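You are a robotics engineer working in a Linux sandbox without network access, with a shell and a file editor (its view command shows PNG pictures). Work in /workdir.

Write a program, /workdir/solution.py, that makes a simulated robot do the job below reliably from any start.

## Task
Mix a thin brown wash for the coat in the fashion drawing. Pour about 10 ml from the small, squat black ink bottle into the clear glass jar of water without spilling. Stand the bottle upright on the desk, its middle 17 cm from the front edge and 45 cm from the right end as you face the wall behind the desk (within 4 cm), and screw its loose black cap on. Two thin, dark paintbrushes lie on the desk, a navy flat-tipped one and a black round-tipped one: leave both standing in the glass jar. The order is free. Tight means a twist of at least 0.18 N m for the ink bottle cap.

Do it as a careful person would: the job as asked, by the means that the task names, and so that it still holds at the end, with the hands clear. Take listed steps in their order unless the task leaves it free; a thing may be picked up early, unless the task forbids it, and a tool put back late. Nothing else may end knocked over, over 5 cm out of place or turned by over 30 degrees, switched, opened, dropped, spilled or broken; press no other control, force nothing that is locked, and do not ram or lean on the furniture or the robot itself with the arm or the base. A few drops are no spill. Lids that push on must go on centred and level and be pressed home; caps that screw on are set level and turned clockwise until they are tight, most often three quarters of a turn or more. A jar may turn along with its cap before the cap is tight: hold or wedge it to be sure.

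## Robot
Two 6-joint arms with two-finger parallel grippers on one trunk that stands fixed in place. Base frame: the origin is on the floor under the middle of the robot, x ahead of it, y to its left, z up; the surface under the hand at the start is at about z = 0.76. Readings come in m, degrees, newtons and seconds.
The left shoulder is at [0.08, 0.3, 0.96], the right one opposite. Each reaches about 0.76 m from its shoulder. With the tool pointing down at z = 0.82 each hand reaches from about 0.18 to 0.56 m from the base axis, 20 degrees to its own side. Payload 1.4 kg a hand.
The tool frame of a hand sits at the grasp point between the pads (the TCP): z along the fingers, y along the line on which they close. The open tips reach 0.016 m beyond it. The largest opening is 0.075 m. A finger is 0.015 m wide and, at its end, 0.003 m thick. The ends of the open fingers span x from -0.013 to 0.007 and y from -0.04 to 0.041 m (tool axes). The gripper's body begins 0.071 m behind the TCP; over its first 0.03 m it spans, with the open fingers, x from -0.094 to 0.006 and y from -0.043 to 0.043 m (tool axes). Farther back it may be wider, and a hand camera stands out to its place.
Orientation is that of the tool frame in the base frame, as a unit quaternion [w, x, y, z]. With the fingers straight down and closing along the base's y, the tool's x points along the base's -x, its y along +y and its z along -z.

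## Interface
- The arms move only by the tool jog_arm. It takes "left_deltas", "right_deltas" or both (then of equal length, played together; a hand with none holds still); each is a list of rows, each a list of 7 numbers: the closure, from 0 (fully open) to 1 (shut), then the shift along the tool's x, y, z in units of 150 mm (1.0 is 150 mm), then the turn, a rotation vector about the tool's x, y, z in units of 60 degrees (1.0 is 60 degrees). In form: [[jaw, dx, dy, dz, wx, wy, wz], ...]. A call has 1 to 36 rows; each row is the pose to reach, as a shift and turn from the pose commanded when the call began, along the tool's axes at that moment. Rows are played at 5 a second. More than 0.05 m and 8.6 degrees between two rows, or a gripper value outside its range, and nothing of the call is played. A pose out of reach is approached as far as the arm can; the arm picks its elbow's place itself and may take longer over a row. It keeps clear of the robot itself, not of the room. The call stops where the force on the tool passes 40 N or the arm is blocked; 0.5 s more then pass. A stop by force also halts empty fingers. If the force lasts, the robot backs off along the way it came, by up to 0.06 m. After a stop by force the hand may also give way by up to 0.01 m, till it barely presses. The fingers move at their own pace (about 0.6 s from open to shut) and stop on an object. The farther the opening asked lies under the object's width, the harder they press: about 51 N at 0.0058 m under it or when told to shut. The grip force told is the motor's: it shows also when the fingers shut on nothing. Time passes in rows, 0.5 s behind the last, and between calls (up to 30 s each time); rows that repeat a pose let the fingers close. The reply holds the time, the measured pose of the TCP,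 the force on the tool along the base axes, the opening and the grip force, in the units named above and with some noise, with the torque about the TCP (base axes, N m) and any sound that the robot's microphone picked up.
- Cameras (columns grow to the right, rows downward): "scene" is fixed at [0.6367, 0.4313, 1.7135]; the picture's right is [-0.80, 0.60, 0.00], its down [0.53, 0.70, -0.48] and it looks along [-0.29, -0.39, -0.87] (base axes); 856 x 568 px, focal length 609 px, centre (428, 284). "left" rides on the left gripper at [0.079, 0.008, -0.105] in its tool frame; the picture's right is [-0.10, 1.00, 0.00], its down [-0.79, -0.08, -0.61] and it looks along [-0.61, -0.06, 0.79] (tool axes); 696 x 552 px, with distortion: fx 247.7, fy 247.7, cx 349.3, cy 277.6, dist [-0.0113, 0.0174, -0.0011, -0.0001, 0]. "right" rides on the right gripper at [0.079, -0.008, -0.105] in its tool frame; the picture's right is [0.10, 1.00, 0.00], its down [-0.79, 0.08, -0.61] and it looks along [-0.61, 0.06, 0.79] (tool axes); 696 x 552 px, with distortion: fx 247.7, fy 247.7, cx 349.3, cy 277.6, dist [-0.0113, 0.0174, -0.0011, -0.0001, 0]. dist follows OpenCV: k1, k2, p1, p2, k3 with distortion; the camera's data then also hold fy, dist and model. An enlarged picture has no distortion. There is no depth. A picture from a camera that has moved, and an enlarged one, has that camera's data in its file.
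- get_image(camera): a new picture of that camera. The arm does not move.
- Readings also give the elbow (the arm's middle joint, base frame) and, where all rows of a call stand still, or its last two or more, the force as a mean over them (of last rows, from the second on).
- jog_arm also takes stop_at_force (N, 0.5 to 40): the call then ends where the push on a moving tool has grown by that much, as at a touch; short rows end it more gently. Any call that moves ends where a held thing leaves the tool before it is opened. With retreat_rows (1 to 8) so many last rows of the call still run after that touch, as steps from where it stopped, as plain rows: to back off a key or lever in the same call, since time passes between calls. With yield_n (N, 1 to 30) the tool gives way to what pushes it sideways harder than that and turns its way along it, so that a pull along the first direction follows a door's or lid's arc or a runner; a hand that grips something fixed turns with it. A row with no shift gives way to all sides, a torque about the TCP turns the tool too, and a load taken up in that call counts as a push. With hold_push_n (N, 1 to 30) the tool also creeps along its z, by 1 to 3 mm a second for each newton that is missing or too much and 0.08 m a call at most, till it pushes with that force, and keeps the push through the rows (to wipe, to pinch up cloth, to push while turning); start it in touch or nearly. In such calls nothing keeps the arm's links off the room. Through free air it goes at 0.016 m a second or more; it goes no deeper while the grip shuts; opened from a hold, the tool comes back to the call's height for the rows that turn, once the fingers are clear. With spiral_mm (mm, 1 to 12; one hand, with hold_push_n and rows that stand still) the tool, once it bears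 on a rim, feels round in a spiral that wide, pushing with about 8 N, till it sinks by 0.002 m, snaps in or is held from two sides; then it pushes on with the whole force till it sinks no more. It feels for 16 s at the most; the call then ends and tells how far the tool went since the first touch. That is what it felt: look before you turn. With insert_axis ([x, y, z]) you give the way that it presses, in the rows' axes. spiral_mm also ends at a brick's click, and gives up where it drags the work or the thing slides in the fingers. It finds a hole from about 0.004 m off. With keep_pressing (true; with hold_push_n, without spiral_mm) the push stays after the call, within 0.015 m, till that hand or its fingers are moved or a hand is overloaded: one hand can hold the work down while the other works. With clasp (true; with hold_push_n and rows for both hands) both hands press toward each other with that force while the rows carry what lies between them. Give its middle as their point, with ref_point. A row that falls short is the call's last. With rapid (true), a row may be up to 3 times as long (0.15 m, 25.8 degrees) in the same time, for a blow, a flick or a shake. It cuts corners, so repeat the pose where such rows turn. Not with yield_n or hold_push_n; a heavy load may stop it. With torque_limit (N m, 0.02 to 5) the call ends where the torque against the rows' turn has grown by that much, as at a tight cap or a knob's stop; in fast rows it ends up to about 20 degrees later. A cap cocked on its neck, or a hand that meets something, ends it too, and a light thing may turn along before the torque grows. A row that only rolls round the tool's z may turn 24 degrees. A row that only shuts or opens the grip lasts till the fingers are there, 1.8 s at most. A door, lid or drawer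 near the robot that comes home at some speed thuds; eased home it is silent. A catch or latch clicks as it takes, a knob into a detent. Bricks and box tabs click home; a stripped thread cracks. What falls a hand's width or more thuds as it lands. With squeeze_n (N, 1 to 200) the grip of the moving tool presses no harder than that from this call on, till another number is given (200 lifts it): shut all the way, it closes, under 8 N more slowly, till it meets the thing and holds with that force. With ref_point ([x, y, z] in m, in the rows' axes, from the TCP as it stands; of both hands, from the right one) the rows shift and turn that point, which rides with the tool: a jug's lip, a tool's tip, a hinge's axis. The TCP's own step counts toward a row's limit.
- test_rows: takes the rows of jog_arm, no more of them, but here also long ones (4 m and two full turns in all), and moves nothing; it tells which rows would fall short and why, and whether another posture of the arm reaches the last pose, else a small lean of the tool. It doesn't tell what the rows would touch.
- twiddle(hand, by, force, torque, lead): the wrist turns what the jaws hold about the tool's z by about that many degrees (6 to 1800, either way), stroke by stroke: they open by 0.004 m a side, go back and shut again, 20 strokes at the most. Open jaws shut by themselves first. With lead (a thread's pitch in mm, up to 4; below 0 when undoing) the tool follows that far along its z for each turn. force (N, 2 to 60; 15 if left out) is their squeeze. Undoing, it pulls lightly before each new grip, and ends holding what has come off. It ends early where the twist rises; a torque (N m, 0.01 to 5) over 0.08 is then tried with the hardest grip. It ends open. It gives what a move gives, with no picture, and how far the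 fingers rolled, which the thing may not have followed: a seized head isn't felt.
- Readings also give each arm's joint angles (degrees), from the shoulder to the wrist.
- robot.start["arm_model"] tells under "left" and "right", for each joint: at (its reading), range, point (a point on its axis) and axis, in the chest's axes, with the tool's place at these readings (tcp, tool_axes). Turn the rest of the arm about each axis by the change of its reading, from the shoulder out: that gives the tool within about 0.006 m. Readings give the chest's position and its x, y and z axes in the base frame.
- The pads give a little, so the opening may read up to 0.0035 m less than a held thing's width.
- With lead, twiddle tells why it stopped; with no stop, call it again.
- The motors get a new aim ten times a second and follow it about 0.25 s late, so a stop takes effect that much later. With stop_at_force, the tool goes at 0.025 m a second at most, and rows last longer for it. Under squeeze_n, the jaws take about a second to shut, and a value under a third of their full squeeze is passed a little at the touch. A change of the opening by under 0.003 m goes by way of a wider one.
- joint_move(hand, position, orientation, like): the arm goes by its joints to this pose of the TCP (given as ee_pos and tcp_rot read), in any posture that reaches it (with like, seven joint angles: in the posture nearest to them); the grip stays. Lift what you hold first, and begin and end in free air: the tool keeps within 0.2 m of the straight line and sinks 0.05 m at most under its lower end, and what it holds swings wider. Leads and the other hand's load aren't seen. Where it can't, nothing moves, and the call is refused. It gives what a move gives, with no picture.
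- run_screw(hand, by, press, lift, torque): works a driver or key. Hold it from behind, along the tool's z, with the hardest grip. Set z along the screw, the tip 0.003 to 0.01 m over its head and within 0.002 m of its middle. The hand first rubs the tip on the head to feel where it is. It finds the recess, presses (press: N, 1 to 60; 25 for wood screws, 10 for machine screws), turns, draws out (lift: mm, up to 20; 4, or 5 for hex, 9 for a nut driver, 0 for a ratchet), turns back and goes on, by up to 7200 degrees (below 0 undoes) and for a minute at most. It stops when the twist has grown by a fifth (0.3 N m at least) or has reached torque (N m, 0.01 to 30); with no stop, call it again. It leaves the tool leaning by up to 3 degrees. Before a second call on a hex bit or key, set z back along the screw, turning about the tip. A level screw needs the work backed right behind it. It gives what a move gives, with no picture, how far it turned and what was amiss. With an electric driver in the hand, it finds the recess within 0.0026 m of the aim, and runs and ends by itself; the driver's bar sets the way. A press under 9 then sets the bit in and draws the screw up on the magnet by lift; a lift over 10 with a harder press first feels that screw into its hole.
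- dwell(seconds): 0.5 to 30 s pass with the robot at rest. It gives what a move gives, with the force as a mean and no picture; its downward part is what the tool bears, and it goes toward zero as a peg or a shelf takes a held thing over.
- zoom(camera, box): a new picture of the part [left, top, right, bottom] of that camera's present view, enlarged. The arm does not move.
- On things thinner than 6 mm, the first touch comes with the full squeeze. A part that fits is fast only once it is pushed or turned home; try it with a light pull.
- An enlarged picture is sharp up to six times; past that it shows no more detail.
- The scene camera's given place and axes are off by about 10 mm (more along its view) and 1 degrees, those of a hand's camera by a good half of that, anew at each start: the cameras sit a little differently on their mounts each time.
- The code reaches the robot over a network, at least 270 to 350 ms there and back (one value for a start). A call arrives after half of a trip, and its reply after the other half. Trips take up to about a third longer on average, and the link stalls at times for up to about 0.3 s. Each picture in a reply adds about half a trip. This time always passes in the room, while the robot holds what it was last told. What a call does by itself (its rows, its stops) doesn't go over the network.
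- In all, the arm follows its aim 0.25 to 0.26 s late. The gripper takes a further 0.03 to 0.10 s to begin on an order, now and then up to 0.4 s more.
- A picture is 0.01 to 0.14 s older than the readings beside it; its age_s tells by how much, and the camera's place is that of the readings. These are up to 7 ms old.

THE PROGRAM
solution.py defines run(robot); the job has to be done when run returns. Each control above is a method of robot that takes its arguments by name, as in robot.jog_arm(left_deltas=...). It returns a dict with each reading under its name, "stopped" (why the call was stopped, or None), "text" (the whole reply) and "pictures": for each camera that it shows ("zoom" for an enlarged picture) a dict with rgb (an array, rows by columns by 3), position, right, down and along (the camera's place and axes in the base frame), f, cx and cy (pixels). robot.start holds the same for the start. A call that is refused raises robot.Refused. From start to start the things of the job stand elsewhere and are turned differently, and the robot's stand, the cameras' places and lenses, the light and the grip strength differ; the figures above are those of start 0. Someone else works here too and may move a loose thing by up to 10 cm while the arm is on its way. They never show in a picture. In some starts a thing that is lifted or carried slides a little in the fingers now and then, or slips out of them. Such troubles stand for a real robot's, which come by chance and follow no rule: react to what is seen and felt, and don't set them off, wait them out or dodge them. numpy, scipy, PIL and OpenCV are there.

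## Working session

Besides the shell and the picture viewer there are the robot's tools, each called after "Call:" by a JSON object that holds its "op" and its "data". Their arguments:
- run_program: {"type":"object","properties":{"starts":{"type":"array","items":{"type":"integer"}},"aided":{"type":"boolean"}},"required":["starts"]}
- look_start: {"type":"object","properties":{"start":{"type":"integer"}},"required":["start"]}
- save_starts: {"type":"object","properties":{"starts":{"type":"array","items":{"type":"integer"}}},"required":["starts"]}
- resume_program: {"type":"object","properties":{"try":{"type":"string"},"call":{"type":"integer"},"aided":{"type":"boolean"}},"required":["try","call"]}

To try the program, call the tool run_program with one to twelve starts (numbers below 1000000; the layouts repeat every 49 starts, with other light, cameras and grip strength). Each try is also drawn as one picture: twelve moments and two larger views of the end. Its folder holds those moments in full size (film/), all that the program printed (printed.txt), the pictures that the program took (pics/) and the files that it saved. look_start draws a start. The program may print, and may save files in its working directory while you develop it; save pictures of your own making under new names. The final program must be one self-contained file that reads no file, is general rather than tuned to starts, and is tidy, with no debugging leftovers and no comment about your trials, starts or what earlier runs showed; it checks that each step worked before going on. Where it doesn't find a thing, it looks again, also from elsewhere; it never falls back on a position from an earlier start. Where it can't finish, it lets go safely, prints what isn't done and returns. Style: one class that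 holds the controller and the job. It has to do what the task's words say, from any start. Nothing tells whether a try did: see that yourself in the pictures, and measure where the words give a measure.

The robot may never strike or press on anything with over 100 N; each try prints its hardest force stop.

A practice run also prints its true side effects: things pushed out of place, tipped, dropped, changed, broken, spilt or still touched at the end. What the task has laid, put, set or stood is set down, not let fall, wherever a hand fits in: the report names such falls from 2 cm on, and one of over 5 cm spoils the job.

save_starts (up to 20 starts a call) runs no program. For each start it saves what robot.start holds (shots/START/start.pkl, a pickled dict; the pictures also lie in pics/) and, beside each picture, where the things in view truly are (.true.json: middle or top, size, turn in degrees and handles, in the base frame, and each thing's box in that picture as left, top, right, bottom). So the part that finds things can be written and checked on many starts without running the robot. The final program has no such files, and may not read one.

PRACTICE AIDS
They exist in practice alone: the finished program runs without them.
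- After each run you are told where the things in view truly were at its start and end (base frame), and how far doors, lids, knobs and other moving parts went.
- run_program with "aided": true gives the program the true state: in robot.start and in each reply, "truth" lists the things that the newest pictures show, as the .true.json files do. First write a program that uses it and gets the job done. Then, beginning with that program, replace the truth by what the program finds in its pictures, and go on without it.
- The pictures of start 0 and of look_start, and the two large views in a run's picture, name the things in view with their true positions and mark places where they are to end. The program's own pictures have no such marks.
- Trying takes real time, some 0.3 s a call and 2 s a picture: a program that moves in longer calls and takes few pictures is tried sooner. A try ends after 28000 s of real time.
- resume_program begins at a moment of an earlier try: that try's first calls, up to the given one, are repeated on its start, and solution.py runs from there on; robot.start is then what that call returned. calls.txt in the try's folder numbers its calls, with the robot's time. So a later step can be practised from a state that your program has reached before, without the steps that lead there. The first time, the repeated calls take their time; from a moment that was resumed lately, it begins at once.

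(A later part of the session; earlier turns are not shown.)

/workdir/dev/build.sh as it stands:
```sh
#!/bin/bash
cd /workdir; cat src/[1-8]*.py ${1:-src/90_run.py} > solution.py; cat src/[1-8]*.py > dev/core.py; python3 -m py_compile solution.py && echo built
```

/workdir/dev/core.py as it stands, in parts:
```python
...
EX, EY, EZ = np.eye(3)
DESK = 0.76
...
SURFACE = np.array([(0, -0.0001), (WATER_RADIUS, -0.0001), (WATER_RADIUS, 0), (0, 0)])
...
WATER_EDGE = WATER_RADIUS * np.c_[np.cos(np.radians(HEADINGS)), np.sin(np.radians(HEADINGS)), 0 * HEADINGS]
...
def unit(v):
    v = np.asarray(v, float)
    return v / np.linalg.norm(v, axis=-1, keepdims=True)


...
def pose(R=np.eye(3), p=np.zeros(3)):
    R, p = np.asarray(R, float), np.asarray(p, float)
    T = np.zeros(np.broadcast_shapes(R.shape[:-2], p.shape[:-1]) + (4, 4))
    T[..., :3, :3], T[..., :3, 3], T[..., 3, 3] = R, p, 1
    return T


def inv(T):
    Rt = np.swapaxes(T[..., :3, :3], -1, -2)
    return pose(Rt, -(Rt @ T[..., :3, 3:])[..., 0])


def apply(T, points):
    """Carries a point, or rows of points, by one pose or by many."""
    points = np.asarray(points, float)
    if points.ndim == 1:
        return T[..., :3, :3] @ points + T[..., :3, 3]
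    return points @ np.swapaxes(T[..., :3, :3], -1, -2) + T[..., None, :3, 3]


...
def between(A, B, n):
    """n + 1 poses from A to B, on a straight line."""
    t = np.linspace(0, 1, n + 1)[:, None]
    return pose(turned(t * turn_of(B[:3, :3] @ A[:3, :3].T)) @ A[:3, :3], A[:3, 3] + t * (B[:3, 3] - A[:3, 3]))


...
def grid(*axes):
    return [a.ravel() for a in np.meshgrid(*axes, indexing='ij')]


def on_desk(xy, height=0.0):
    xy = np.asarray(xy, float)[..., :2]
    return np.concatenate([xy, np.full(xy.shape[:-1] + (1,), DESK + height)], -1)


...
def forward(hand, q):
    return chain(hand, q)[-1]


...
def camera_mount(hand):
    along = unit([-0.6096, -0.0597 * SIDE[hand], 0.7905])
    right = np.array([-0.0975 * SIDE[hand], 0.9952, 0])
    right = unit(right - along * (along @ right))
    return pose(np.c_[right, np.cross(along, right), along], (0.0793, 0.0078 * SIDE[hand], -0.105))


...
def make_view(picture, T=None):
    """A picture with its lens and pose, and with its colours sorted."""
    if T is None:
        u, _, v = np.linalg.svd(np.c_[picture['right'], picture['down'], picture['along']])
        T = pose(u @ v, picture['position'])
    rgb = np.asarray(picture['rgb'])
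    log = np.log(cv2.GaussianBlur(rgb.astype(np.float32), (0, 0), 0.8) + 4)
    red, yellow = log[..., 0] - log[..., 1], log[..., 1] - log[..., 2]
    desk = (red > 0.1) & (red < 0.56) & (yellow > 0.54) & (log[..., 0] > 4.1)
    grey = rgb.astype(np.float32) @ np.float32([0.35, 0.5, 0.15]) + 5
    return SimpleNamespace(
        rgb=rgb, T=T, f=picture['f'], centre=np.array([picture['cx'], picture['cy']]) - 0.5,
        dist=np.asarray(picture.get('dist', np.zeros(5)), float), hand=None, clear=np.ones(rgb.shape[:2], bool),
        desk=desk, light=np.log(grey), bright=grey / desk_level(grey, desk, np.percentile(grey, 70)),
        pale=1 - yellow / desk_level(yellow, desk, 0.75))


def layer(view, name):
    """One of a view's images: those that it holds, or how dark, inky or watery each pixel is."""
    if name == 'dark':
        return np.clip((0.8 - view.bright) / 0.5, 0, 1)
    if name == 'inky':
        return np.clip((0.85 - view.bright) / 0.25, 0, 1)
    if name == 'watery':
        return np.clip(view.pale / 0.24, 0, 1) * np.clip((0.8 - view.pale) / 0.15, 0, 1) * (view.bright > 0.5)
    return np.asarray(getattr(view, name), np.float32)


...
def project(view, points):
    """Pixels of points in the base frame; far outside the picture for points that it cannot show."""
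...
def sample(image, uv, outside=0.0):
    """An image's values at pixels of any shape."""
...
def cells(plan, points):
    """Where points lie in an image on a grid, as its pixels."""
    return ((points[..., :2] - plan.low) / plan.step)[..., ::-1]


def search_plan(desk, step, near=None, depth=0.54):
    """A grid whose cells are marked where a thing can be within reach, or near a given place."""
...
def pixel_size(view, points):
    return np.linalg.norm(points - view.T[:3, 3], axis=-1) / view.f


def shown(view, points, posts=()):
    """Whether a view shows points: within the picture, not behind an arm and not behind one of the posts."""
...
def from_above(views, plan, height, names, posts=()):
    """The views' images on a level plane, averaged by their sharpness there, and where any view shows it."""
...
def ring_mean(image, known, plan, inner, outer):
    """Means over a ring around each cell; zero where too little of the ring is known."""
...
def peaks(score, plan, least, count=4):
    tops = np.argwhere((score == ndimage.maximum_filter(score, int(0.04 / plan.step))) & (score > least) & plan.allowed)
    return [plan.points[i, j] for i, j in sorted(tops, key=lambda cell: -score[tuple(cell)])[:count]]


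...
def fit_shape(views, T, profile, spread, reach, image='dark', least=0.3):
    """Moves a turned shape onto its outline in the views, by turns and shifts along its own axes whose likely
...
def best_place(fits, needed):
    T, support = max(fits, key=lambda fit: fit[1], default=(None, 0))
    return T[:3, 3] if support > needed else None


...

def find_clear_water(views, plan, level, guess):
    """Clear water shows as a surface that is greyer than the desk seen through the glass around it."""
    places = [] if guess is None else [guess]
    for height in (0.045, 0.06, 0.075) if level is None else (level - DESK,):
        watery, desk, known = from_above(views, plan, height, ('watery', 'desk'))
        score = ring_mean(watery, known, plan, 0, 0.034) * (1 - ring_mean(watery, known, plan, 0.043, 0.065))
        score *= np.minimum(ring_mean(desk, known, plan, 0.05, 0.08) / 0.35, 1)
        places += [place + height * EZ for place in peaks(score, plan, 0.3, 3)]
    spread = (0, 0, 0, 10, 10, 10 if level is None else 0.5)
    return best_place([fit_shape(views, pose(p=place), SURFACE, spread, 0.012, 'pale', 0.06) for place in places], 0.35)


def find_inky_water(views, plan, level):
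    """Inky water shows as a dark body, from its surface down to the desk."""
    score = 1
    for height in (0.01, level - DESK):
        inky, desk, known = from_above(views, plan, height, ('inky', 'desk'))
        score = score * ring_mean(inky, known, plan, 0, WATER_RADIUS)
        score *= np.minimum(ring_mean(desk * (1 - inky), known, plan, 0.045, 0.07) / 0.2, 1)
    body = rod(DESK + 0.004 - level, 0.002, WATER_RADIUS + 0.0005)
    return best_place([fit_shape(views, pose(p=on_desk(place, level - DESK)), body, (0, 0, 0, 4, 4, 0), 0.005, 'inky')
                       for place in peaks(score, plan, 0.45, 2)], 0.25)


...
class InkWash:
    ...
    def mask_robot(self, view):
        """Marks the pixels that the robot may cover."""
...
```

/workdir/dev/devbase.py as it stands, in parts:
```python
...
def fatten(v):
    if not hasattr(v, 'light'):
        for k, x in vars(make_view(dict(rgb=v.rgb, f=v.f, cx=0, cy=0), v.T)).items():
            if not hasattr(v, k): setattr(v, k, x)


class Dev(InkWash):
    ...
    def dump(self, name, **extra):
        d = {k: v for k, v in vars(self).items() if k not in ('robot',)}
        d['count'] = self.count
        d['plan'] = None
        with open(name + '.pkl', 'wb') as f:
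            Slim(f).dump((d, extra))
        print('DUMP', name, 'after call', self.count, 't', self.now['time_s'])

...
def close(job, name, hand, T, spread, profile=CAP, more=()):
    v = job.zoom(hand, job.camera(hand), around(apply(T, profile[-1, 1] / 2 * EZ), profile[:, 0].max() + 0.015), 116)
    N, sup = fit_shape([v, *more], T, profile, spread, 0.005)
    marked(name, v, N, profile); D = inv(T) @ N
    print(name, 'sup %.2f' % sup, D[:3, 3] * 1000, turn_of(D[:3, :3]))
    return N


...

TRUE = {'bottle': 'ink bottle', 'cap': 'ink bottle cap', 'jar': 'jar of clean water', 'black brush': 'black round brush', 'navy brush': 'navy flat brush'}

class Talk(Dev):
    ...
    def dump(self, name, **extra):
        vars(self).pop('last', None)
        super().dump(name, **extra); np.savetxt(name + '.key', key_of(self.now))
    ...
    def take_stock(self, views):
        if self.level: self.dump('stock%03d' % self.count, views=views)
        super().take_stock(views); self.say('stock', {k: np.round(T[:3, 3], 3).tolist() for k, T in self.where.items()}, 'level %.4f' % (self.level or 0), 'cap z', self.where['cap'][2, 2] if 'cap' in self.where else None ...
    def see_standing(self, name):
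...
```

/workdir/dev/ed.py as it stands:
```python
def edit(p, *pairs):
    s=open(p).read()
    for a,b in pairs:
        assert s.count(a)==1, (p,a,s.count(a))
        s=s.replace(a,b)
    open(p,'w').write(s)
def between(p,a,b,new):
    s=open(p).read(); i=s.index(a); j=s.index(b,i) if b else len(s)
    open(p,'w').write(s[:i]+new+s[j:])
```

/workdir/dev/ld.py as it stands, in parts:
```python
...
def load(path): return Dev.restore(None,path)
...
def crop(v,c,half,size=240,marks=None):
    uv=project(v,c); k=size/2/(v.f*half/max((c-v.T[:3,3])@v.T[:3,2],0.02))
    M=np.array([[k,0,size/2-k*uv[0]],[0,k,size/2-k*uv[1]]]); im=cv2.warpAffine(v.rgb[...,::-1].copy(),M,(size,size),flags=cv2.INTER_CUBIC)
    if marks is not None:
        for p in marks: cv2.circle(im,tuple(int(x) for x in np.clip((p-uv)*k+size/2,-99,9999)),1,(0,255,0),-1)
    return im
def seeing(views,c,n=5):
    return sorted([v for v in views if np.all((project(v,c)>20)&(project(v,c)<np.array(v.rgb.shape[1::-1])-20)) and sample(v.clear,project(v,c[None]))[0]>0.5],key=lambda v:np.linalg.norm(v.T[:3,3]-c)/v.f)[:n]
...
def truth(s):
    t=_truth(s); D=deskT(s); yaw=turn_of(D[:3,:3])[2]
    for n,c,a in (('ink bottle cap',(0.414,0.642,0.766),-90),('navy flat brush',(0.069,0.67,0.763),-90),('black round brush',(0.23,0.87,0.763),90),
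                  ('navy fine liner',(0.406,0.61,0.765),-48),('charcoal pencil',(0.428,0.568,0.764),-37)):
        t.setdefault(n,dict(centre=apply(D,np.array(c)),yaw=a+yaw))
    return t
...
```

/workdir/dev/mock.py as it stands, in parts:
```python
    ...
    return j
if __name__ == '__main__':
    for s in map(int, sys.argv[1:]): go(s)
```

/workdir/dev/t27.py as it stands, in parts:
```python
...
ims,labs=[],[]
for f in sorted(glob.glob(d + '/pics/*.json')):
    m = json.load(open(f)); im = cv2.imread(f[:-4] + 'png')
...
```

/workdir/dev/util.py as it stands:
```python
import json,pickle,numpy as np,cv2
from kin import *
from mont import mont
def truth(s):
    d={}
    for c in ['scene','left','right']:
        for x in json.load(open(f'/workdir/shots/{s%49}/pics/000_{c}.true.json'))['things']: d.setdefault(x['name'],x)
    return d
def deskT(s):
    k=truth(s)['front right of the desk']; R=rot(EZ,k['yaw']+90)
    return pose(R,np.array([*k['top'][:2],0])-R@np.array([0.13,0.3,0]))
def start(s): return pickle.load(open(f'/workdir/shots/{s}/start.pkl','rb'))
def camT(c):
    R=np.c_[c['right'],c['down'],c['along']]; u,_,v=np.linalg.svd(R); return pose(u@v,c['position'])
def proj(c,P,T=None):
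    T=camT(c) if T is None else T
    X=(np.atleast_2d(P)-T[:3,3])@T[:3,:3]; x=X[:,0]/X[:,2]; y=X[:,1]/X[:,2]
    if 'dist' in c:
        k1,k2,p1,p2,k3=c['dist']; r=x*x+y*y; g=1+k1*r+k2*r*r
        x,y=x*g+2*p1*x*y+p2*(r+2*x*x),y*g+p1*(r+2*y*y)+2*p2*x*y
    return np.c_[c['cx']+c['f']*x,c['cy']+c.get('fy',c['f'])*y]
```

```bash
cd /workdir && dev/build.sh >/dev/null; cat > dev/resurvey.py <<'EOF'
from ld import *
import glob, json, re, os
def runs():
    out = {}
    for f in sorted(glob.glob('/workdir/runs/*/pour0[5-6]*.pkl')):
        out.setdefault(os.path.dirname(f), f)
    return list(out.values())
def resurvey(f):
    d = os.path.dirname(f); s = int(d.split('start')[1]); job, _ = load(f)
    pics = sorted(glob.glob(d + '/pics/*.json'), key=lambda p: int(os.path.basename(p).split('_')[0]))
    pics = [p for p in pics if 'true' not in p and not os.path.basename(p).startswith('000')]
    views, fixes = [], list(job.fixes)
    for p in pics:
        c = json.load(open(p)); kind = p.split('_')[-1][:-5]
        if kind == 'scene': continue
        if kind == 'zoom' and any(v.hand for v in views): break
        c['rgb'] = cv2.imread(p[:-5] + '.png')[..., ::-1].copy()
        if kind == 'zoom':
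            v = make_view(c, job.scene); job.mask_robot(v); views.append(v); continue
        near = [x for x in fixes if x.hand == kind and np.linalg.norm((forward(kind, x.q) @ camera_mount(kind))[:3, 3] - c['position']) < 0.012]
        if not near: continue
        v = make_view(c, near[0].T); v.hand = kind; job.mask_robot(v); views.append(v)
    G = job.desk @ inv(deskT(s))
    t = truth(s); jar = on_desk(apply(G, np.array(t['jar of clean water']['centre'])))
    b = on_desk(apply(G, np.array(t['ink bottle']['centre'])))
    if 'bottle' in job.where and np.linalg.norm(job.where['bottle'][:3, 3] - b) < 0.015: jar += job.where['bottle'][:3, 3] - b
    return s, job, views, jar
if __name__ == '__main__':
    for f in runs():
        try: s, job, views, jar = resurvey(f)
        except Exception as e: print(f, repr(e)); continue
        print(os.path.dirname(f)[-12:], s % 49, len(views), 'err', np.round((job.where['jar'][:3, 3] - jar)[:2] * 1000, 1) if 'jar' in job.where else None, 'level %.4f' % job.level, 'local', np.round(apply(inv(job.desk), jar)[:2], 3), 'base', np.round(jar[:2], 2), flush=True)
EOF
cd dev && export OMP_NUM_THREADS=1 && time python3 resurvey.py
```

```text
/016_start15 15 48 err [-1.9 -0.7] level 0.8220 local [0.227 0.649] base [0.48 0.05]
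s/017_start1 1 20 err [-0.8 -0.7] level 0.8219 local [0.165 0.759] base [0.47 0.21]
/017_start13 13 20 err [ 0.4 -1.1] level 0.8219 local [0.203 0.588] base [0.39 0.04]
s/017_start2 2 20 err [-0.1 -1.1] level 0.8226 local [0.092 0.543] base [ 0.39 -0.05]
/017_start23 23 20 err [-1.1 -1.4] level 0.8221 local [0.226 0.715] base [0.42 0.12]
s/017_start4 4 20 err [-1.3 -0.1] level 0.8225 local [0.204 0.739] base [0.51 0.09]
/017_start43 43 20 err [ 0.4 -0.5] level 0.8230 local [0.12  0.573] base [0.31 0.21]
s/017_start5 5 20 err [ 0.5 -1.9] level 0.8223 local [0.103 0.564] base [ 0.48 -0.13]
/029_start50 1 20 err [-1.3 -1.3] level 0.8222 local [0.164 0.759] base [0.47 0.21]
/029_start51 2 20 err [ 0.1 -1.4] level 0.8222 local [0.091 0.544] base [ 0.39 -0.05]
/029_start59 10 20 err [-1.6 -1.5] level 0.8228 local [0.152 0.747] base [0.4 0.2]
/029_start72 23 20 err [-1.3 -0.8] level 0.8222 local [0.228 0.724] base [0.42 0.12]
/029_start74 25 20 err [ 0.1 -1.6] level 0.8221 local [0.227 0.727] base [0.43 0.07]
/029_start81 32 18 err [0.  0.3] level 0.8235 local [0.082 0.603] base [ 0.28 -0.19]
/029_start92 43 20 err [ 0.3 -1.1] level 0.8223 local [0.12  0.575] base [0.31 0.21]
/029_start96 47 20 err [-0.6 -0.9] level 0.8225 local [0.09  0.611] base [0.39 0.06]
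031_start102 4 20 err [-1.1 -1.8] level 0.8218 local [0.205 0.737] base [0.5  0.09]
031_start103 5 20 err [ 0.2 -2.1] level 0.8224 local [0.104 0.565] base [ 0.48 -0.13]
031_start113 15 20 err [-1.4 -1.5] level 0.8215 local [0.228 0.649] base [0.48 0.06]
031_start123 25 20 err [ 7.4 -1.9] level 0.8218 local [0.224 0.727] base [0.42 0.07]
031_start126 28 20 err [ 0.7 -0.2] level 0.8227 local [0.084 0.572] base [ 0.46 -0.14]
031_start130 32 20 err [-0.2 -0.4] level 0.8234 local [0.077 0.602] base [ 0.28 -0.19]
031_start141 43 20 err [ 0.5 -0.7] level 0.8226 local [0.12  0.574] base [0.31 0.21]
034_start159 12 20 err [-1.2 -1. ] level 0.8216 local [0.225 0.545] base [ 0.48 -0.05]
034_start165 18 20 err [-0.4 -1.6] level 0.8221 local [0.209 0.534] base [ 0.46 -0.01]
034_start166 19 20 err [-0.5 -0.9] level 0.8224 local [0.171 0.554] base [ 0.47 -0.05]
034_start178 31 20 err [-1.1 -0.7] level 0.8226 local [0.223 0.573] base [ 0.47 -0.08]
034_start188 41 20 err [0.7 0.3] level 0.8223 local [0.147 0.607] base [ 0.48 -0.07]
034_start192 45 20 err [-0.6  0. ] level 0.8235 local [0.133 0.55 ] base [ 0.33 -0.1 ]
034_start193 46 20 err [-0.2 -0.6] level 0.8222 local [0.168 0.541] base [ 0.47 -0.05]
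035_start153 6 20 err [-0.8 -1.2] level 0.8226 local [0.124 0.561] base [0.42 0.01]
035_start156 9 20 err [ 1.  -0.1] level 0.8227 local [0.111 0.572] base [ 0.49 -0.12]
035_start166 19 20 err [-0.5 -0.9] level 0.8224 local [0.171 0.554] base [ 0.47 -0.05]
035_start167 20 20 err [ 0.1 -1.3] level 0.8221 local [0.136 0.567] base [0.44 0.02]
035_start179 32 18 err [-2.4 -0.3] level 0.8227 local [0.086 0.604] base [ 0.28 -0.19]
035_start182 35 20 err [-1.1 -1.5] level 0.8223 local [0.153 0.561] base [ 0.45 -0.09]
035_start194 47 20 err [-0.  -0.7] level 0.8226 local [0.091 0.612] base [0.38 0.06]
036_start248 3 20 err [183.7 681. ] level 0.8281 local [0.228 0.641] base [0.48 0.09]
036_start273 28 20 err [-0.  -0.6] level 0.8225 local [0.083 0.572] base [ 0.47 -0.14]
036_start274 29 20 err [ 1.3 -0.4] level 0.8223 local [0.098 0.601] base [ 0.45 -0.1 ]
036_start281 36 20 err [16.8  8.8] level 0.8066 local [0.235 0.56 ] base [ 0.48 -0.08]
036_start285 40 20 err [-1.  -0.5] level 0.8217 local [0.229 0.647] base [0.51 0.05]
036_start286 41 20 err [-1.2 -0.8] level 0.8226 local [0.147 0.607] base [ 0.48 -0.07]
036_start287 42 20 err [-0.6 -1.6] level 0.8222 local [0.209 0.754] base [0.42 0.16]
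real	0m35.910s
user	0m31.569s
sys	0m1.723s
```

```bash
cd /workdir/dev && export OMP_NUM_THREADS=1 && cat > t60.py <<'EOF'
from resurvey import *
import core
rows = []
for f in [r for r in runs() if any(k in r for k in ('start248', 'start281', '031_start123', 'start285'))]:
    s, job, views, jar = resurvey(f)
    plan = search_plan(job.desk, 0.002)
    print(s, jar)
    for height in (0.045, 0.06, 0.075):
        watery, desk, known = from_above(views, plan, height, ('watery', 'desk'))
        score = ring_mean(watery, known, plan, 0, 0.034) * (1 - ring_mean(watery, known, plan, 0.043, 0.065))
        score *= np.minimum(ring_mean(desk, known, plan, 0.05, 0.08) / 0.35, 1)
        for p in peaks(score, plan, 0.2, 4):
            T, sup = fit_shape(views, pose(p=p + height * EZ), SURFACE, (0, 0, 0, 10, 10, 10), 0.012, 'pale', 0.06)
            print('  h', height, 'peak %.2f' % sample(score, cells(plan, p[None]))[0], np.round((p - jar)[:2] * 1000), '->', np.round((T[:3, 3] - jar) * 1000, 1), 'sup %.2f' % sup, 'views', sum(shown(v, T[:3, 3] + WATER_EDGE).mean() > 0.5 for v in views))
    W = pose(p=jar + 0.0623 * EZ)
    print('  truth', fit_shape(views, W, SURFACE, (0, 0, 0, 10, 10, 10), 0.012, 'pale', 0.06)[1])
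    vs = seeing(views, W[:3, 3], 7); ims = [crop(v, jar + 0.055 * EZ, 0.075, 200, project(v, W[:3, 3] + WATER_EDGE)) for v in vs]
    ims += [np.zeros((200, 200, 3), np.uint8)] * (7 - len(ims)); rows.append(np.hstack(ims))
    ims = []
    for v in vs:
        w = SimpleNamespace(**vars(v)); w.rgb = np.repeat(np.clip(v.pale * 400 + 60, 0, 255).astype(np.uint8)[..., None], 3, 2); ims.append(crop(w, jar + 0.055 * EZ, 0.075, 200))
    ims += [np.zeros((200, 200, 3), np.uint8)] * (7 - len(ims)); rows.append(np.hstack(ims))
cv2.imwrite('/workdir/view/jar60.png', np.vstack(rows))
EOF
python3 t60.py
```

```text
123 [0.424 0.074 0.76 ]
  h 0.045 peak 0.71 [-214.  322.] -> [-227.1  316.4   28.7] sup 0.13 views 1
  h 0.045 peak 0.61 [-216.  234.] -> [-216.5  235.6   39.8] sup 0.15 views 1
  h 0.045 peak 0.61 [ 6. -2.] -> [ 7.5 -1.7 62.2] sup 0.38 views 6
  h 0.045 peak 0.59 [-214.  430.] -> [-215.4  437.9   52.5] sup 0.22 views 1
  h 0.06 peak 0.70 [-202.  308.] -> [-216.   307.5   47.5] sup 0.10 views 1
  h 0.06 peak 0.62 [6. 2.] -> [ 7.5 -1.7 62.2] sup 0.38 views 6
  h 0.06 peak 0.62 [-208.  188.] -> [-214.3  189.8   51.3] sup 0.10 views 2
  h 0.06 peak 0.58 [-204.  422.] -> [-205.3  428.1   66.6] sup 0.22 views 1
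  h 0.075 peak 0.70 [-190.  294.] -> [-209.   294.8   56.4] sup 0.11 views 1
  h 0.075 peak 0.61 [-196.  186.] -> [-207.1  183.2   65.3] sup 0.15 views 2
  h 0.075 peak 0.60 [ 6. 10.] -> [ 7.5 -1.7 62.2] sup 0.37 views 6
  h 0.075 peak 0.54 [-214. -240.] -> [-223.9 -244.4   67.8] sup 0.09 views 3
  truth 0.3817327605601674
248 [0.484 0.092 0.76 ]
  h 0.045 peak 0.69 [12.  8.] -> [15.9 13.7 50.3] sup 0.40 views 11
  h 0.045 peak 0.67 [208. 708.] -> [214.5 729.6  33.5] sup 0.31 views 3
  h 0.045 peak 0.43 [124. 622.] -> [120.9 630.6  43.4] sup 0.27 views 3
  h 0.045 peak 0.37 [ 96. 488.] -> [100.8 509.5  35.8] sup 0.19 views 5
  h 0.06 peak 0.69 [16. 12.] -> [15.9 13.7 50.3] sup 0.40 views 11
  h 0.06 peak 0.68 [192. 680.] -> [196.2 669.   72.5] sup 0.43 views 3
  h 0.06 peak 0.45 [ 184. -616.] -> [ 189.2 -612.    48.3] sup 0.14 views 3
  h 0.06 peak 0.42 [-218. -506.] -> [-223.9 -501.1   64.7] sup 0.08 views 3
  h 0.075 peak 0.68 [22. 16.] -> [17.7 15.4 55.8] sup 0.36 views 10
  h 0.075 peak 0.64 [168. 652.] -> [176.2 659.2  78.9] sup 0.45 views 3
  h 0.075 peak 0.48 [-222.  504.] -> [-214.5  498.4   78.6] sup 0.08 views 3
  h 0.075 peak 0.47 [ 186. -598.] -> [ 196.3 -586.2   74.7] sup 0.14 views 3
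  truth 0.572447256756037
281 [ 0.48  -0.084  0.76 ]
  h 0.045 peak 0.59 [20. 10.] -> [17.2  9.  47.6] sup 0.39 views 9
  h 0.045 peak 0.58 [-20.  -8.] -> [-13.7  -6.7  37.2] sup 0.34 views 11
  h 0.045 peak 0.53 [100. 712.] -> [ 93.9 709.   54.6] sup 0.26 views 3
  h 0.045 peak 0.42 [106. 878.] -> [ 87.1 862.9  56.9] sup 0.30 views 3
  h 0.06 peak 0.61 [-14.  -4.] -> [-11.3  -4.7  69.6] sup 0.34 views 10
  h 0.06 peak 0.45 [ 86. 696.] -> [ 85.  667.3  64.9] sup 0.37 views 4
  h 0.06 peak 0.42 [ 90. 860.] -> [ 81.3 854.2  59.3] sup 0.43 views 3
  h 0.06 peak 0.34 [108. 272.] -> [109.6 276.   54.2] sup 0.22 views 7
  h 0.075 peak 0.63 [-10.   0.] -> [-11.3  -4.7  69.5] sup 0.33 views 10
  h 0.075 peak 0.52 [274. 204.] -> [281.7 202.1  72.4] sup 0.23 views 3
  h 0.075 peak 0.42 [298. 346.] -> [276.  350.5  75.7] sup 0.38 views 3
  h 0.075 peak 0.41 [ 72. 842.] -> [ 79.2 850.1  60.5] sup 0.38 views 3
  truth 0.5259407974369208
285 [0.515 0.053 0.76 ]
  h 0.045 peak 0.56 [-5. 21.] -> [-1.1 -0.5 61.7] sup 0.69 views 10
  h 0.045 peak 0.43 [113. 649.] -> [115.1 648.5  43.5] sup 0.35 views 3
  h 0.045 peak 0.37 [113. 751.] -> [112.  744.9  54.8] sup 0.28 views 3
  h 0.045 peak 0.36 [137. 609.] -> [140.9 607.8  44.5] sup 0.16 views 4
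  h 0.06 peak 0.67 [-3.  7.] -> [-1.1 -0.5 61.8] sup 0.67 views 10
  h 0.06 peak 0.58 [223. 685.] -> [223.8 702.3  62.3] sup 0.28 views 2
  h 0.06 peak 0.44 [103. 631.] -> [114.7 636.6  46.7] sup 0.31 views 3
  h 0.06 peak 0.36 [ 83. 673.] -> [ 72.3 673.6  54. ] sup 0.25 views 2
  h 0.075 peak 0.62 [-1. -7.] -> [-1.2 -0.6 61.8] sup 0.67 views 10
  h 0.075 peak 0.55 [203. 673.] -> [204.2 696.   64.3] sup 0.38 views 3
  h 0.075 peak 0.40 [ 85. 615.] -> [ 74.  610.1  76.8] sup 0.22 views 4
  h 0.075 peak 0.38 [-221.  301.] -> [-226.6  296.2   70.5] sup 0.07 views 4
  truth 0.672053356276483
```

View /workdir/view/jar60.png

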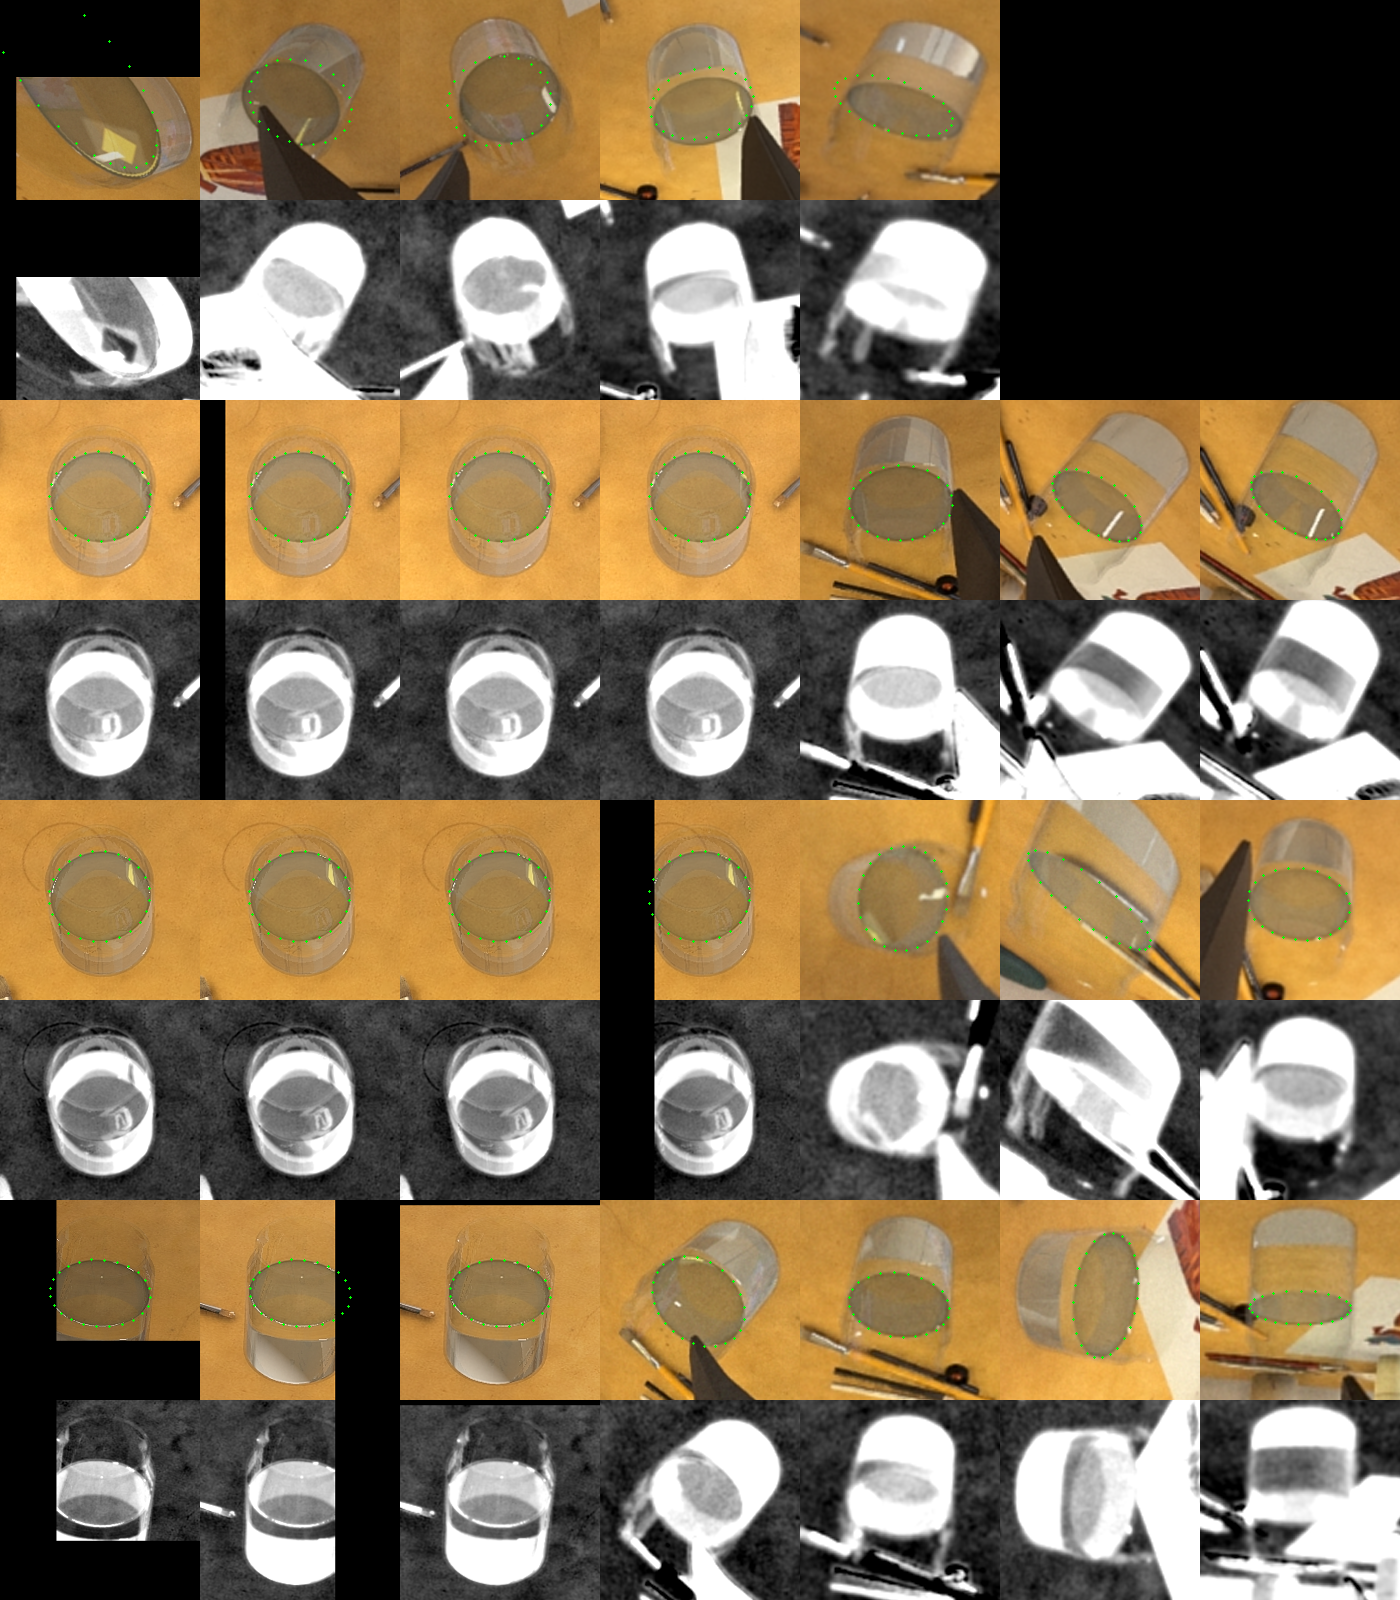

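```bash
cd /workdir/dev && export OMP_NUM_THREADS=1 && cat > t61.py <<'EOF'
from resurvey import *
data = []
for f in runs():
    s, job, views, jar = resurvey(f)
    W = job.water if np.linalg.norm((job.water - jar)[:2]) < 0.01 else fit_shape(views, pose(p=jar + 0.0623 * EZ), SURFACE, (0, 0, 0, 3, 3, 1), 0.004, 'pale', 0.06)[0][:3, 3]
    off = np.arange(-8, 8.1, 1) / 1000
    for v in views:
        P = W + WATER_EDGE
        if shown(v, P).mean() < 0.5: continue
        steep = unit(v.T[:3, 3] - W)[2]
        U = unit(WATER_EDGE); across = unit(np.cross(P - v.T[:3, 3], np.cross(EZ, U))); across *= np.sign((across * U).sum(1))[:, None]
        S = P[:, None] + off[:, None] * across[:, None]; uv = project(v, S); ok = shown(v, S).all(1)
        nearside = U @ unit((v.T[:3, 3] - W) * (1, 1, 0))
        for k in np.nonzero(ok)[0]: data.append((s, v.hand is None, steep, nearside[k], pixel_size(v, W), sample(v.light, uv[k]), sample(v.pale, uv[k])))
pickle.dump(data, open('/tmp/prof.pkl', 'wb'))
for scene in (True, False):
  for lo, hi in ((0.2, 0.5), (0.5, 0.75), (0.75, 1)):
    for a, b, n in ((-1.1, -0.5, 'far '), (-0.5, 0.5, 'side'), (0.5, 1.1, 'near')):
        d = [x for x in data if x[1] == scene and lo < x[2] <= hi and a < x[3] <= b]
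        if not d: continue
        L = np.array([x[5] - x[5][8] for x in d]); Q = np.array([x[6] - x[6][8] for x in d])
        print('scene' if scene else 'hand ', lo, n, len(d), 'px %.1f' % (1000 * np.median([x[4] for x in d])), 'L', np.round(np.median(L, 0)[2:-2] * 100).astype(int), 'P', np.round(np.median(Q, 0)[2:-2] * 100).astype(int), 'share L %.2f P %.2f' % (np.mean(L[:, 10] - L[:, 7] > 0.04), np.mean(Q[:, 7] - Q[:, 10] > 0.04)))
EOF
python3 t61.py
```

```text
scene 0.5 far  262 px 0.7 L [14 14 13 11  8 -1  0 18 19 20 19 18 19] P [ 14  14  15  16  15  11   0 -11 -23 -27 -28 -28 -27] share L 0.89 P 0.93
scene 0.5 side 259 px 0.7 L [  0  -1  -3  -6 -11 -13   0   9  12  16  18  17  19] P [  9  10  11  11  12   9   0 -11 -20 -25 -32 -40 -45] share L 0.85 P 0.96
scene 0.5 near 275 px 0.7 L [ -9 -11 -11 -14 -16  -2   0   1   1   1   2   3   4] P [ -2  -1   0   3   9   8   0  -9 -11 -11  -9  -1   7] share L 0.65 P 0.77
scene 0.75 far  818 px 0.7 L [ -7 -10 -12 -15 -22 -15   0   0   0  -1  -1  -2  -2] P [ 23  22  22  23  19  12   0 -12 -18 -20 -20 -20 -19] share L 0.79 P 0.90
scene 0.75 side 838 px 0.7 L [ 2  0 -2 -3 -7 -8  0  7 11 14 15 16 17] P [  8   9   9   9  10   6   0  -7 -14 -21 -31 -37 -40] share L 0.82 P 0.78
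scene 0.75 near 863 px 0.7 L [ 9  9  7  6  4  1  0 17 19 19 20 21 20] P [-3 -3 -1 -1  0  0  0  5  6  8 10 13 11] share L 0.84 P 0.27
hand  0.2 far  616 px 1.8 L [ 4  3  3  1 -1 -3  0  6 11 12 13 13 13] P [ 18  17  17  15  12   6   0  -6 -11 -16 -19 -20 -20] share L 0.75 P 0.80
hand  0.2 side 599 px 1.8 L [ 0  0 -2 -3 -5 -5  0  6  9 12 13 14 15] P [ 10  12  13  13  11   6   0  -7 -14 -20 -24 -29 -32] share L 0.78 P 0.87
hand  0.2 near 630 px 1.8 L [ -9  -9 -10 -10 -10  -6   0   2   3   3   3   3   3] P [  9   9   8   7   5   3   0  -4  -8 -10 -11 -12 -12] share L 0.73 P 0.71
hand  0.5 far  668 px 1.4 L [ 2  1  0 -2 -6 -7  0  9 13 13 13 13 14] P [ 23  24  23  21  17   9   0  -8 -16 -22 -25 -27 -27] share L 0.91 P 0.95
hand  0.5 side 666 px 1.4 L [ 2  1  0 -4 -8 -8  0  8 13 16 18 19 20] P [ 14  15  16  16  13   7   0  -8 -16 -23 -29 -35 -38] share L 0.95 P 0.97
hand  0.5 near 729 px 1.4 L [ -6  -7  -9 -10 -11  -8   0   6   7   7   8   9   9] P [-1 -1  0  0  0  0  0  0 -1 -1 -1 -1  0] share L 0.85 P 0.45
hand  0.75 far  639 px 1.2 L [ -1  -3  -4  -7 -11  -9   0   6   7   8   9   9   9] P [ 20  21  21  20  16  10   0 -11 -21 -26 -28 -28 -29] share L 0.91 P 0.96
hand  0.75 side 709 px 1.2 L [ 2 -1 -3 -5 -8 -7  0  6  8 10 12 13 14] P [ 14  14  13  12  10   6   0  -7 -14 -21 -28 -34 -37] share L 0.86 P 0.95
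hand  0.75 near 743 px 1.2 L [ -4  -6  -7  -9 -11  -9   0  10  13  14  15  13  13] P [-8 -7 -6 -5 -4 -3  0  4  6  7  8  8  6] share L 0.92 P 0.20
```

```bash
cd /workdir/dev && export OMP_NUM_THREADS=1 && cat > t62.py <<'EOF'
from resurvey import *
ims = []
for f in sorted(glob.glob('/workdir/runs/03[56]*/jar*.pkl')):
    views, near, desk, level, pours = pickle.load(open(f, 'rb'))
    v = views[-1]; fatten(v)
    im = crop(v, near, 0.075, 175); cv2.putText(im, f.split('start')[1].replace('/jar', ' ')[:-4] + ' %d' % pours, (2, 12), 0, 0.45, (255, 255, 255)); ims.append(im)
print(len(ims))
ims += [np.zeros_like(ims[0])] * (-len(ims) % 8)
cv2.imwrite('/workdir/view/jar62.png', np.vstack([np.hstack(ims[i:i + 8]) for i in range(0, len(ims), 8)]))
EOF
python3 t62.py
```

```text
45
```

View /workdir/view/jar62.png

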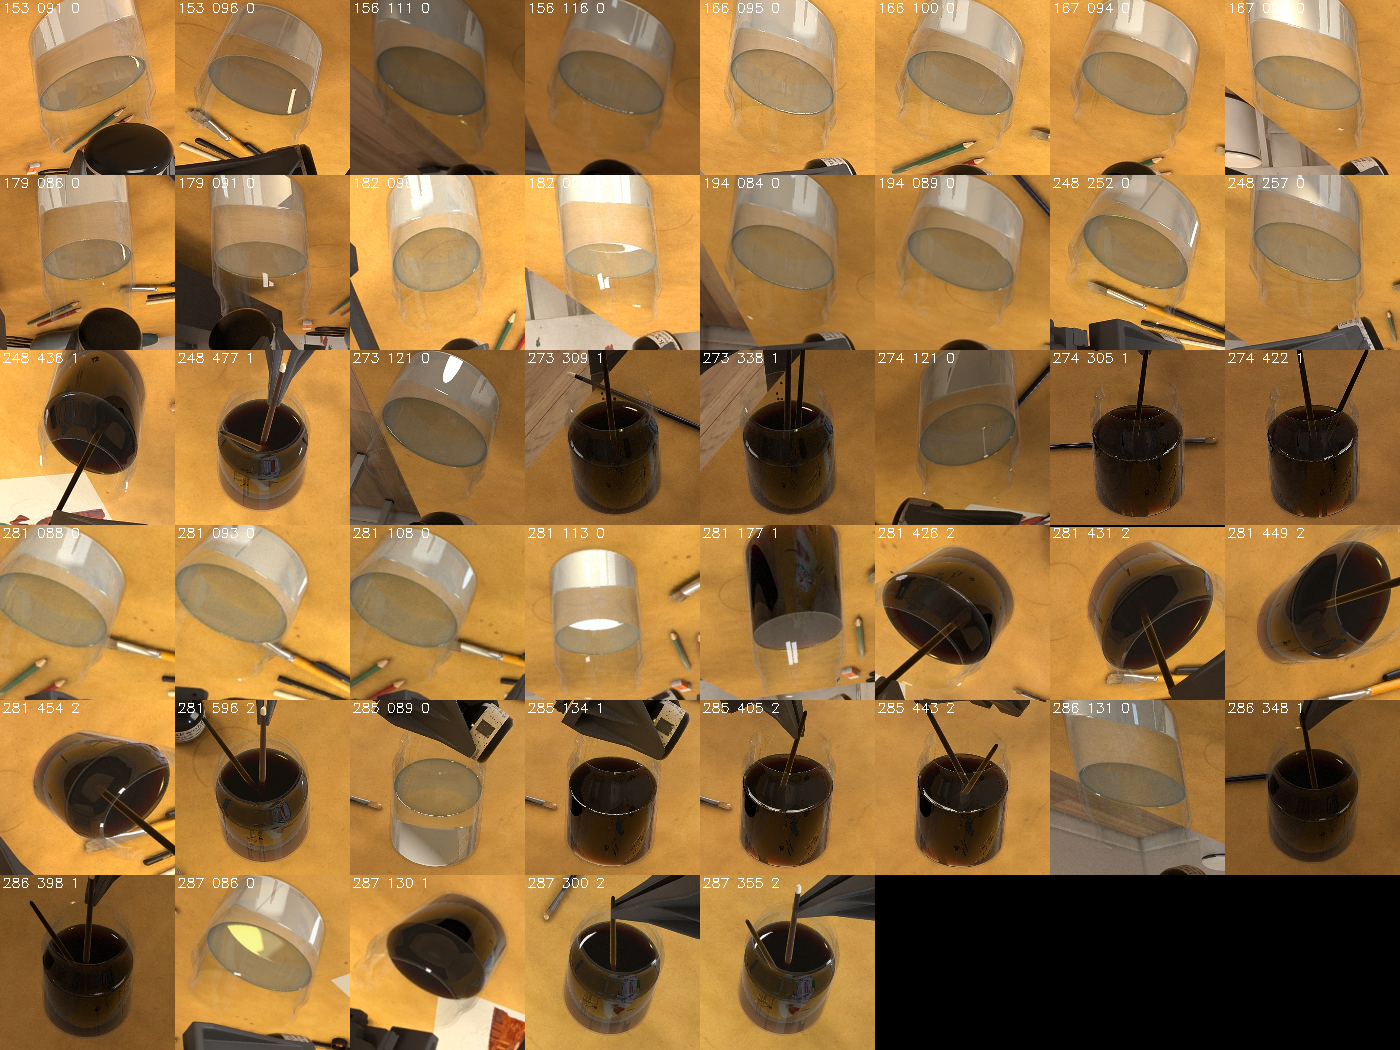

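```bash
cd /workdir && cp -r src /tmp/src_036 && python3 - <<'EOF'
import sys; sys.path.insert(0,'dev')
from ed import *
between('src/42_things.py', 'def find_clear_water', 'def find_inky_water', '''def water_edge(views, middles):
    """How plainly the views show the edge of clear water about each of some middles that lie close together."""
    total, count = np.zeros((2, len(middles)))
    for view in views:
        rim = middles.mean(0) + WATER_EDGE
        if shown(view, rim).any():
            across = unit(np.cross(rim - view.T[:3, 3], np.cross(EZ, WATER_EDGE)))
            inner, outer = (project(view, middles[:, None] + WATER_EDGE + out * across) for out in (-0.001, 0.002))
            wet, weight = layer(view, 'wet'), sample(view.clear, outer) / (1000 * pixel_size(view, rim) + 0.5)
            total += (weight * np.clip((sample(wet, inner) - sample(wet, outer)) / 0.2, -1, 1)).mean(1)
            count += weight.mean(1)
    return total / (count + 0.05 * len(views))


def find_clear_water(views, plan, level, guess):
    """Clear water shows as a surface that is darker and greyer than the desk seen through the glass around it."""
    places, fits = [] if guess is None else [guess], []
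    for height in (0.045, 0.06, 0.075) if level is None else (level - DESK,):
        watery, desk, known = from_above(views, plan, height, ('watery', 'desk'))
        score = ring_mean(watery, known, plan, 0, 0.034) * (1 - ring_mean(watery, known, plan, 0.043, 0.065))
        score *= np.minimum(ring_mean(desk, known, plan, 0.05, 0.08) / 0.35, 1)
        places += [place + height * EZ for place in peaks(score, plan, 0.25)]
    aside, up = np.linspace(-0.03, 0.03, 31), np.linspace(-0.0075, 0.0075, 6) if level is None else [0]
    for place in places:
        middles = place + np.stack(grid(aside, aside, up), -1)
        T = pose(p=middles[np.argmax(water_edge(views, middles))])
        T = fit_shape(views, T, SURFACE, (0, 0, 0, 2, 2, 2 if level is None else 0), 0.002, 'wet', 0.08)[0]
        fits.append((T, water_edge(views, T[None, :3, 3])[0]))
    return best_place(fits, 0.4)


''')
edit('src/30_vision.py', ("or how dark, inky or watery each pixel is.", "or how dark, inky, watery or wet each pixel looks."),
 ("    if name == 'watery':", "    if name == 'wet':\n        return (0.5 * view.pale - view.light).astype(np.float32)\n    if name == 'watery':"))
EOF
dev/build.sh; cd dev; export OMP_NUM_THREADS=1; cat > t63.py <<'EOF'
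from resurvey import *
import core, time
real = core.best_place; got = []
def spy(fits, needed): got[:] = fits; return real(fits, needed)
core.best_place = spy
out = {}
for f in runs():
    s, job, views, jar = resurvey(f); t = time.process_time()
    w = core.find_clear_water(views, search_plan(job.desk, 0.002), None, None)
    false = sorted([(round(float(v), 2), int(1000 * np.linalg.norm((T[:3, 3] - jar)[:2]))) for T, v in got if np.linalg.norm((T[:3, 3] - jar)[:2]) > 0.009])[::-1][:2]
    print(s, None if w is None else np.round((w - jar) * 1000, 1), 'score %.2f' % max(v for T, v in got), 'hits', sum(np.linalg.norm((T[:3, 3] - jar)[:2]) < 0.009 for T, v in got), 'false', false, 'cpu %.1f' % (time.process_time() - t), flush=True)
    out[f] = w
pickle.dump(out, open('/tmp/waters.pkl', 'wb'))
EOF
timeout 570 python3 t63.py
```

```text
built
15 [-3.7 -1.1 55.6] score 0.60 hits 5 false [(0.16, 624), (0.14, 536)] cpu 12.0
1 [-0.8  0.2 62.7] score 0.58 hits 3 false [(0.17, 511), (0.15, 381)] cpu 5.0
13 [ 0.2 -0.2 62.5] score 0.52 hits 3 false [(0.19, 806), (0.19, 386)] cpu 4.2
2 [ 0.1 -0.1 62.6] score 0.79 hits 3 false [(0.16, 719), (0.14, 852)] cpu 5.0
23 [-0.9 -0.4 62.8] score 0.76 hits 3 false [(0.14, 734), (0.14, 623)] cpu 5.1
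4 [ 0.   0.1 62.7] score 0.81 hits 3 false [(0.19, 561), (0.15, 570)] cpu 5.0
43 [-0.  -0.4 62.8] score 0.73 hits 3 false [(0.15, 617), (0.14, 521)] cpu 3.9
5 [ 0.1 -1.2 62.8] score 0.69 hits 2 false [(0.26, 10), (0.24, 723)] cpu 5.1
50 [-0.7 -0.1 62.7] score 0.76 hits 4 false [(0.17, 409), (0.11, 529)] cpu 5.0
51 [-0.2 -0.2 62.7] score 0.74 hits 3 false [(0.14, 604), (0.11, 849)] cpu 5.7
59 [-1.6 -0.4 62.5] score 0.77 hits 2 false [(0.43, 9), (0.13, 527)] cpu 5.4
72 [-1.2  0.5 62.5] score 0.74 hits 3 false [(0.15, 592), (0.09, 263)] cpu 4.6
74 [ 0.4 -0.4 62.1] score 0.75 hits 3 false [(0.16, 684), (0.08, 245)] cpu 5.4
81 [ 0.4  0.3 62.6] score 0.74 hits 3 false [(0.23, 273), (0.22, 251)] cpu 5.6
92 [ 0.2 -0.6 63. ] score 0.72 hits 2 false [(0.22, 11), (0.16, 534)] cpu 4.4
96 [-0.1  0.2 62.7] score 0.73 hits 2 false [(0.31, 19), (0.15, 587)] cpu 5.9
102 [-0.3 -0.4 62.7] score 0.66 hits 3 false [(0.16, 547), (0.15, 610)] cpu 5.2
103 [-0.6 -1.8 62.8] score 0.75 hits 3 false [(0.16, 729), (0.15, 715)] cpu 5.2
113 [-0.6 -0.2 62.6] score 0.72 hits 2 false [(0.29, 25), (0.13, 468)] cpu 5.3
123 [ 7.8 -0.5 62.7] score 0.71 hits 2 false [(0.17, 20), (0.1, 327)] cpu 4.5
126 [-0.5  0.1 62.8] score 0.70 hits 2 false [(0.19, 891), (0.17, 19)] cpu 5.4
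130 [-0.2 -0.2 62.8] score 0.61 hits 2 false [(0.23, 9), (0.11, 770)] cpu 5.3
141 [ 0.  -0.4 62.7] score 0.60 hits 2 false [(0.33, 15), (0.12, 472)] cpu 5.7
159 [-0.5 -0.2 62.7] score 0.74 hits 5 false [(0.21, 308), (0.12, 753)] cpu 4.6
165 [-0.5 -0.1 62.7] score 0.83 hits 3 false [(0.16, 583), (0.12, 471)] cpu 5.3
166 [-0.6  0.  62.8] score 0.75 hits 4 false [(0.15, 790), (0.15, 729)] cpu 5.2
178 [-0.1  0.2 62.5] score 0.71 hits 2 false [(0.32, 25), (0.12, 767)] cpu 6.0
188 [-0.1  0.  62.6] score 0.79 hits 3 false [(0.22, 275), (0.21, 701)] cpu 5.3
192 [-0.1  0.1 62.6] score 0.72 hits 3 false [(0.18, 214), (0.15, 914)] cpu 5.7
193 [-0.6  0.1 62.8] score 0.78 hits 3 false [(0.23, 689), (0.2, 680)] cpu 5.7
153 [-0.4 -0.2 62.6] score 0.84 hits 3 false [(0.2, 622), (0.17, 696)] cpu 5.4
156 [ 0.4  0.4 62.8] score 0.70 hits 2 false [(0.28, 12), (0.25, 697)] cpu 5.6
166 [-0.6  0.  62.7] score 0.75 hits 4 false [(0.16, 745), (0.16, 745)] cpu 5.4
167 [ 0.2 -0.4 62.6] score 0.82 hits 3 false [(0.16, 632), (0.16, 281)] cpu 6.3
179 [-2.1  0.3 62.8] score 0.70 hits 3 false [(0.24, 254), (0.24, 253)] cpu 4.2
182 [-0.7 -0.5 62.7] score 0.80 hits 2 false [(0.35, 19), (0.18, 706)] cpu 5.5
194 [-0.1  0.4 62.8] score 0.66 hits 2 false [(0.34, 9), (0.15, 771)] cpu 5.1
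248 [ 0.1  0.3 62.8] score 0.75 hits 3 false [(0.13, 464), (0.12, 632)] cpu 5.3
273 [-0.5  0.  62.7] score 0.78 hits 2 false [(0.2, 818), (0.2, 31)] cpu 5.6
274 [ 0.5  0.2 62.6] score 0.73 hits 2 false [(0.29, 9), (0.25, 645)] cpu 4.9
281 [-0.5  0.2 62.5] score 0.72 hits 4 false [(0.16, 311), (0.13, 713)] cpu 5.8
285 [-1.3 -0.4 62.6] score 0.73 hits 3 false [(0.21, 644), (0.21, 644)] cpu 5.5
286 [-1.1 -1.2 62.7] score 0.78 hits 3 false [(0.23, 803), (0.19, 773)] cpu 4.8
287 [-0.7 -0.6 62.7] score 0.77 hits 5 false [(0.12, 542), (0.11, 611)] cpu 5.3
```

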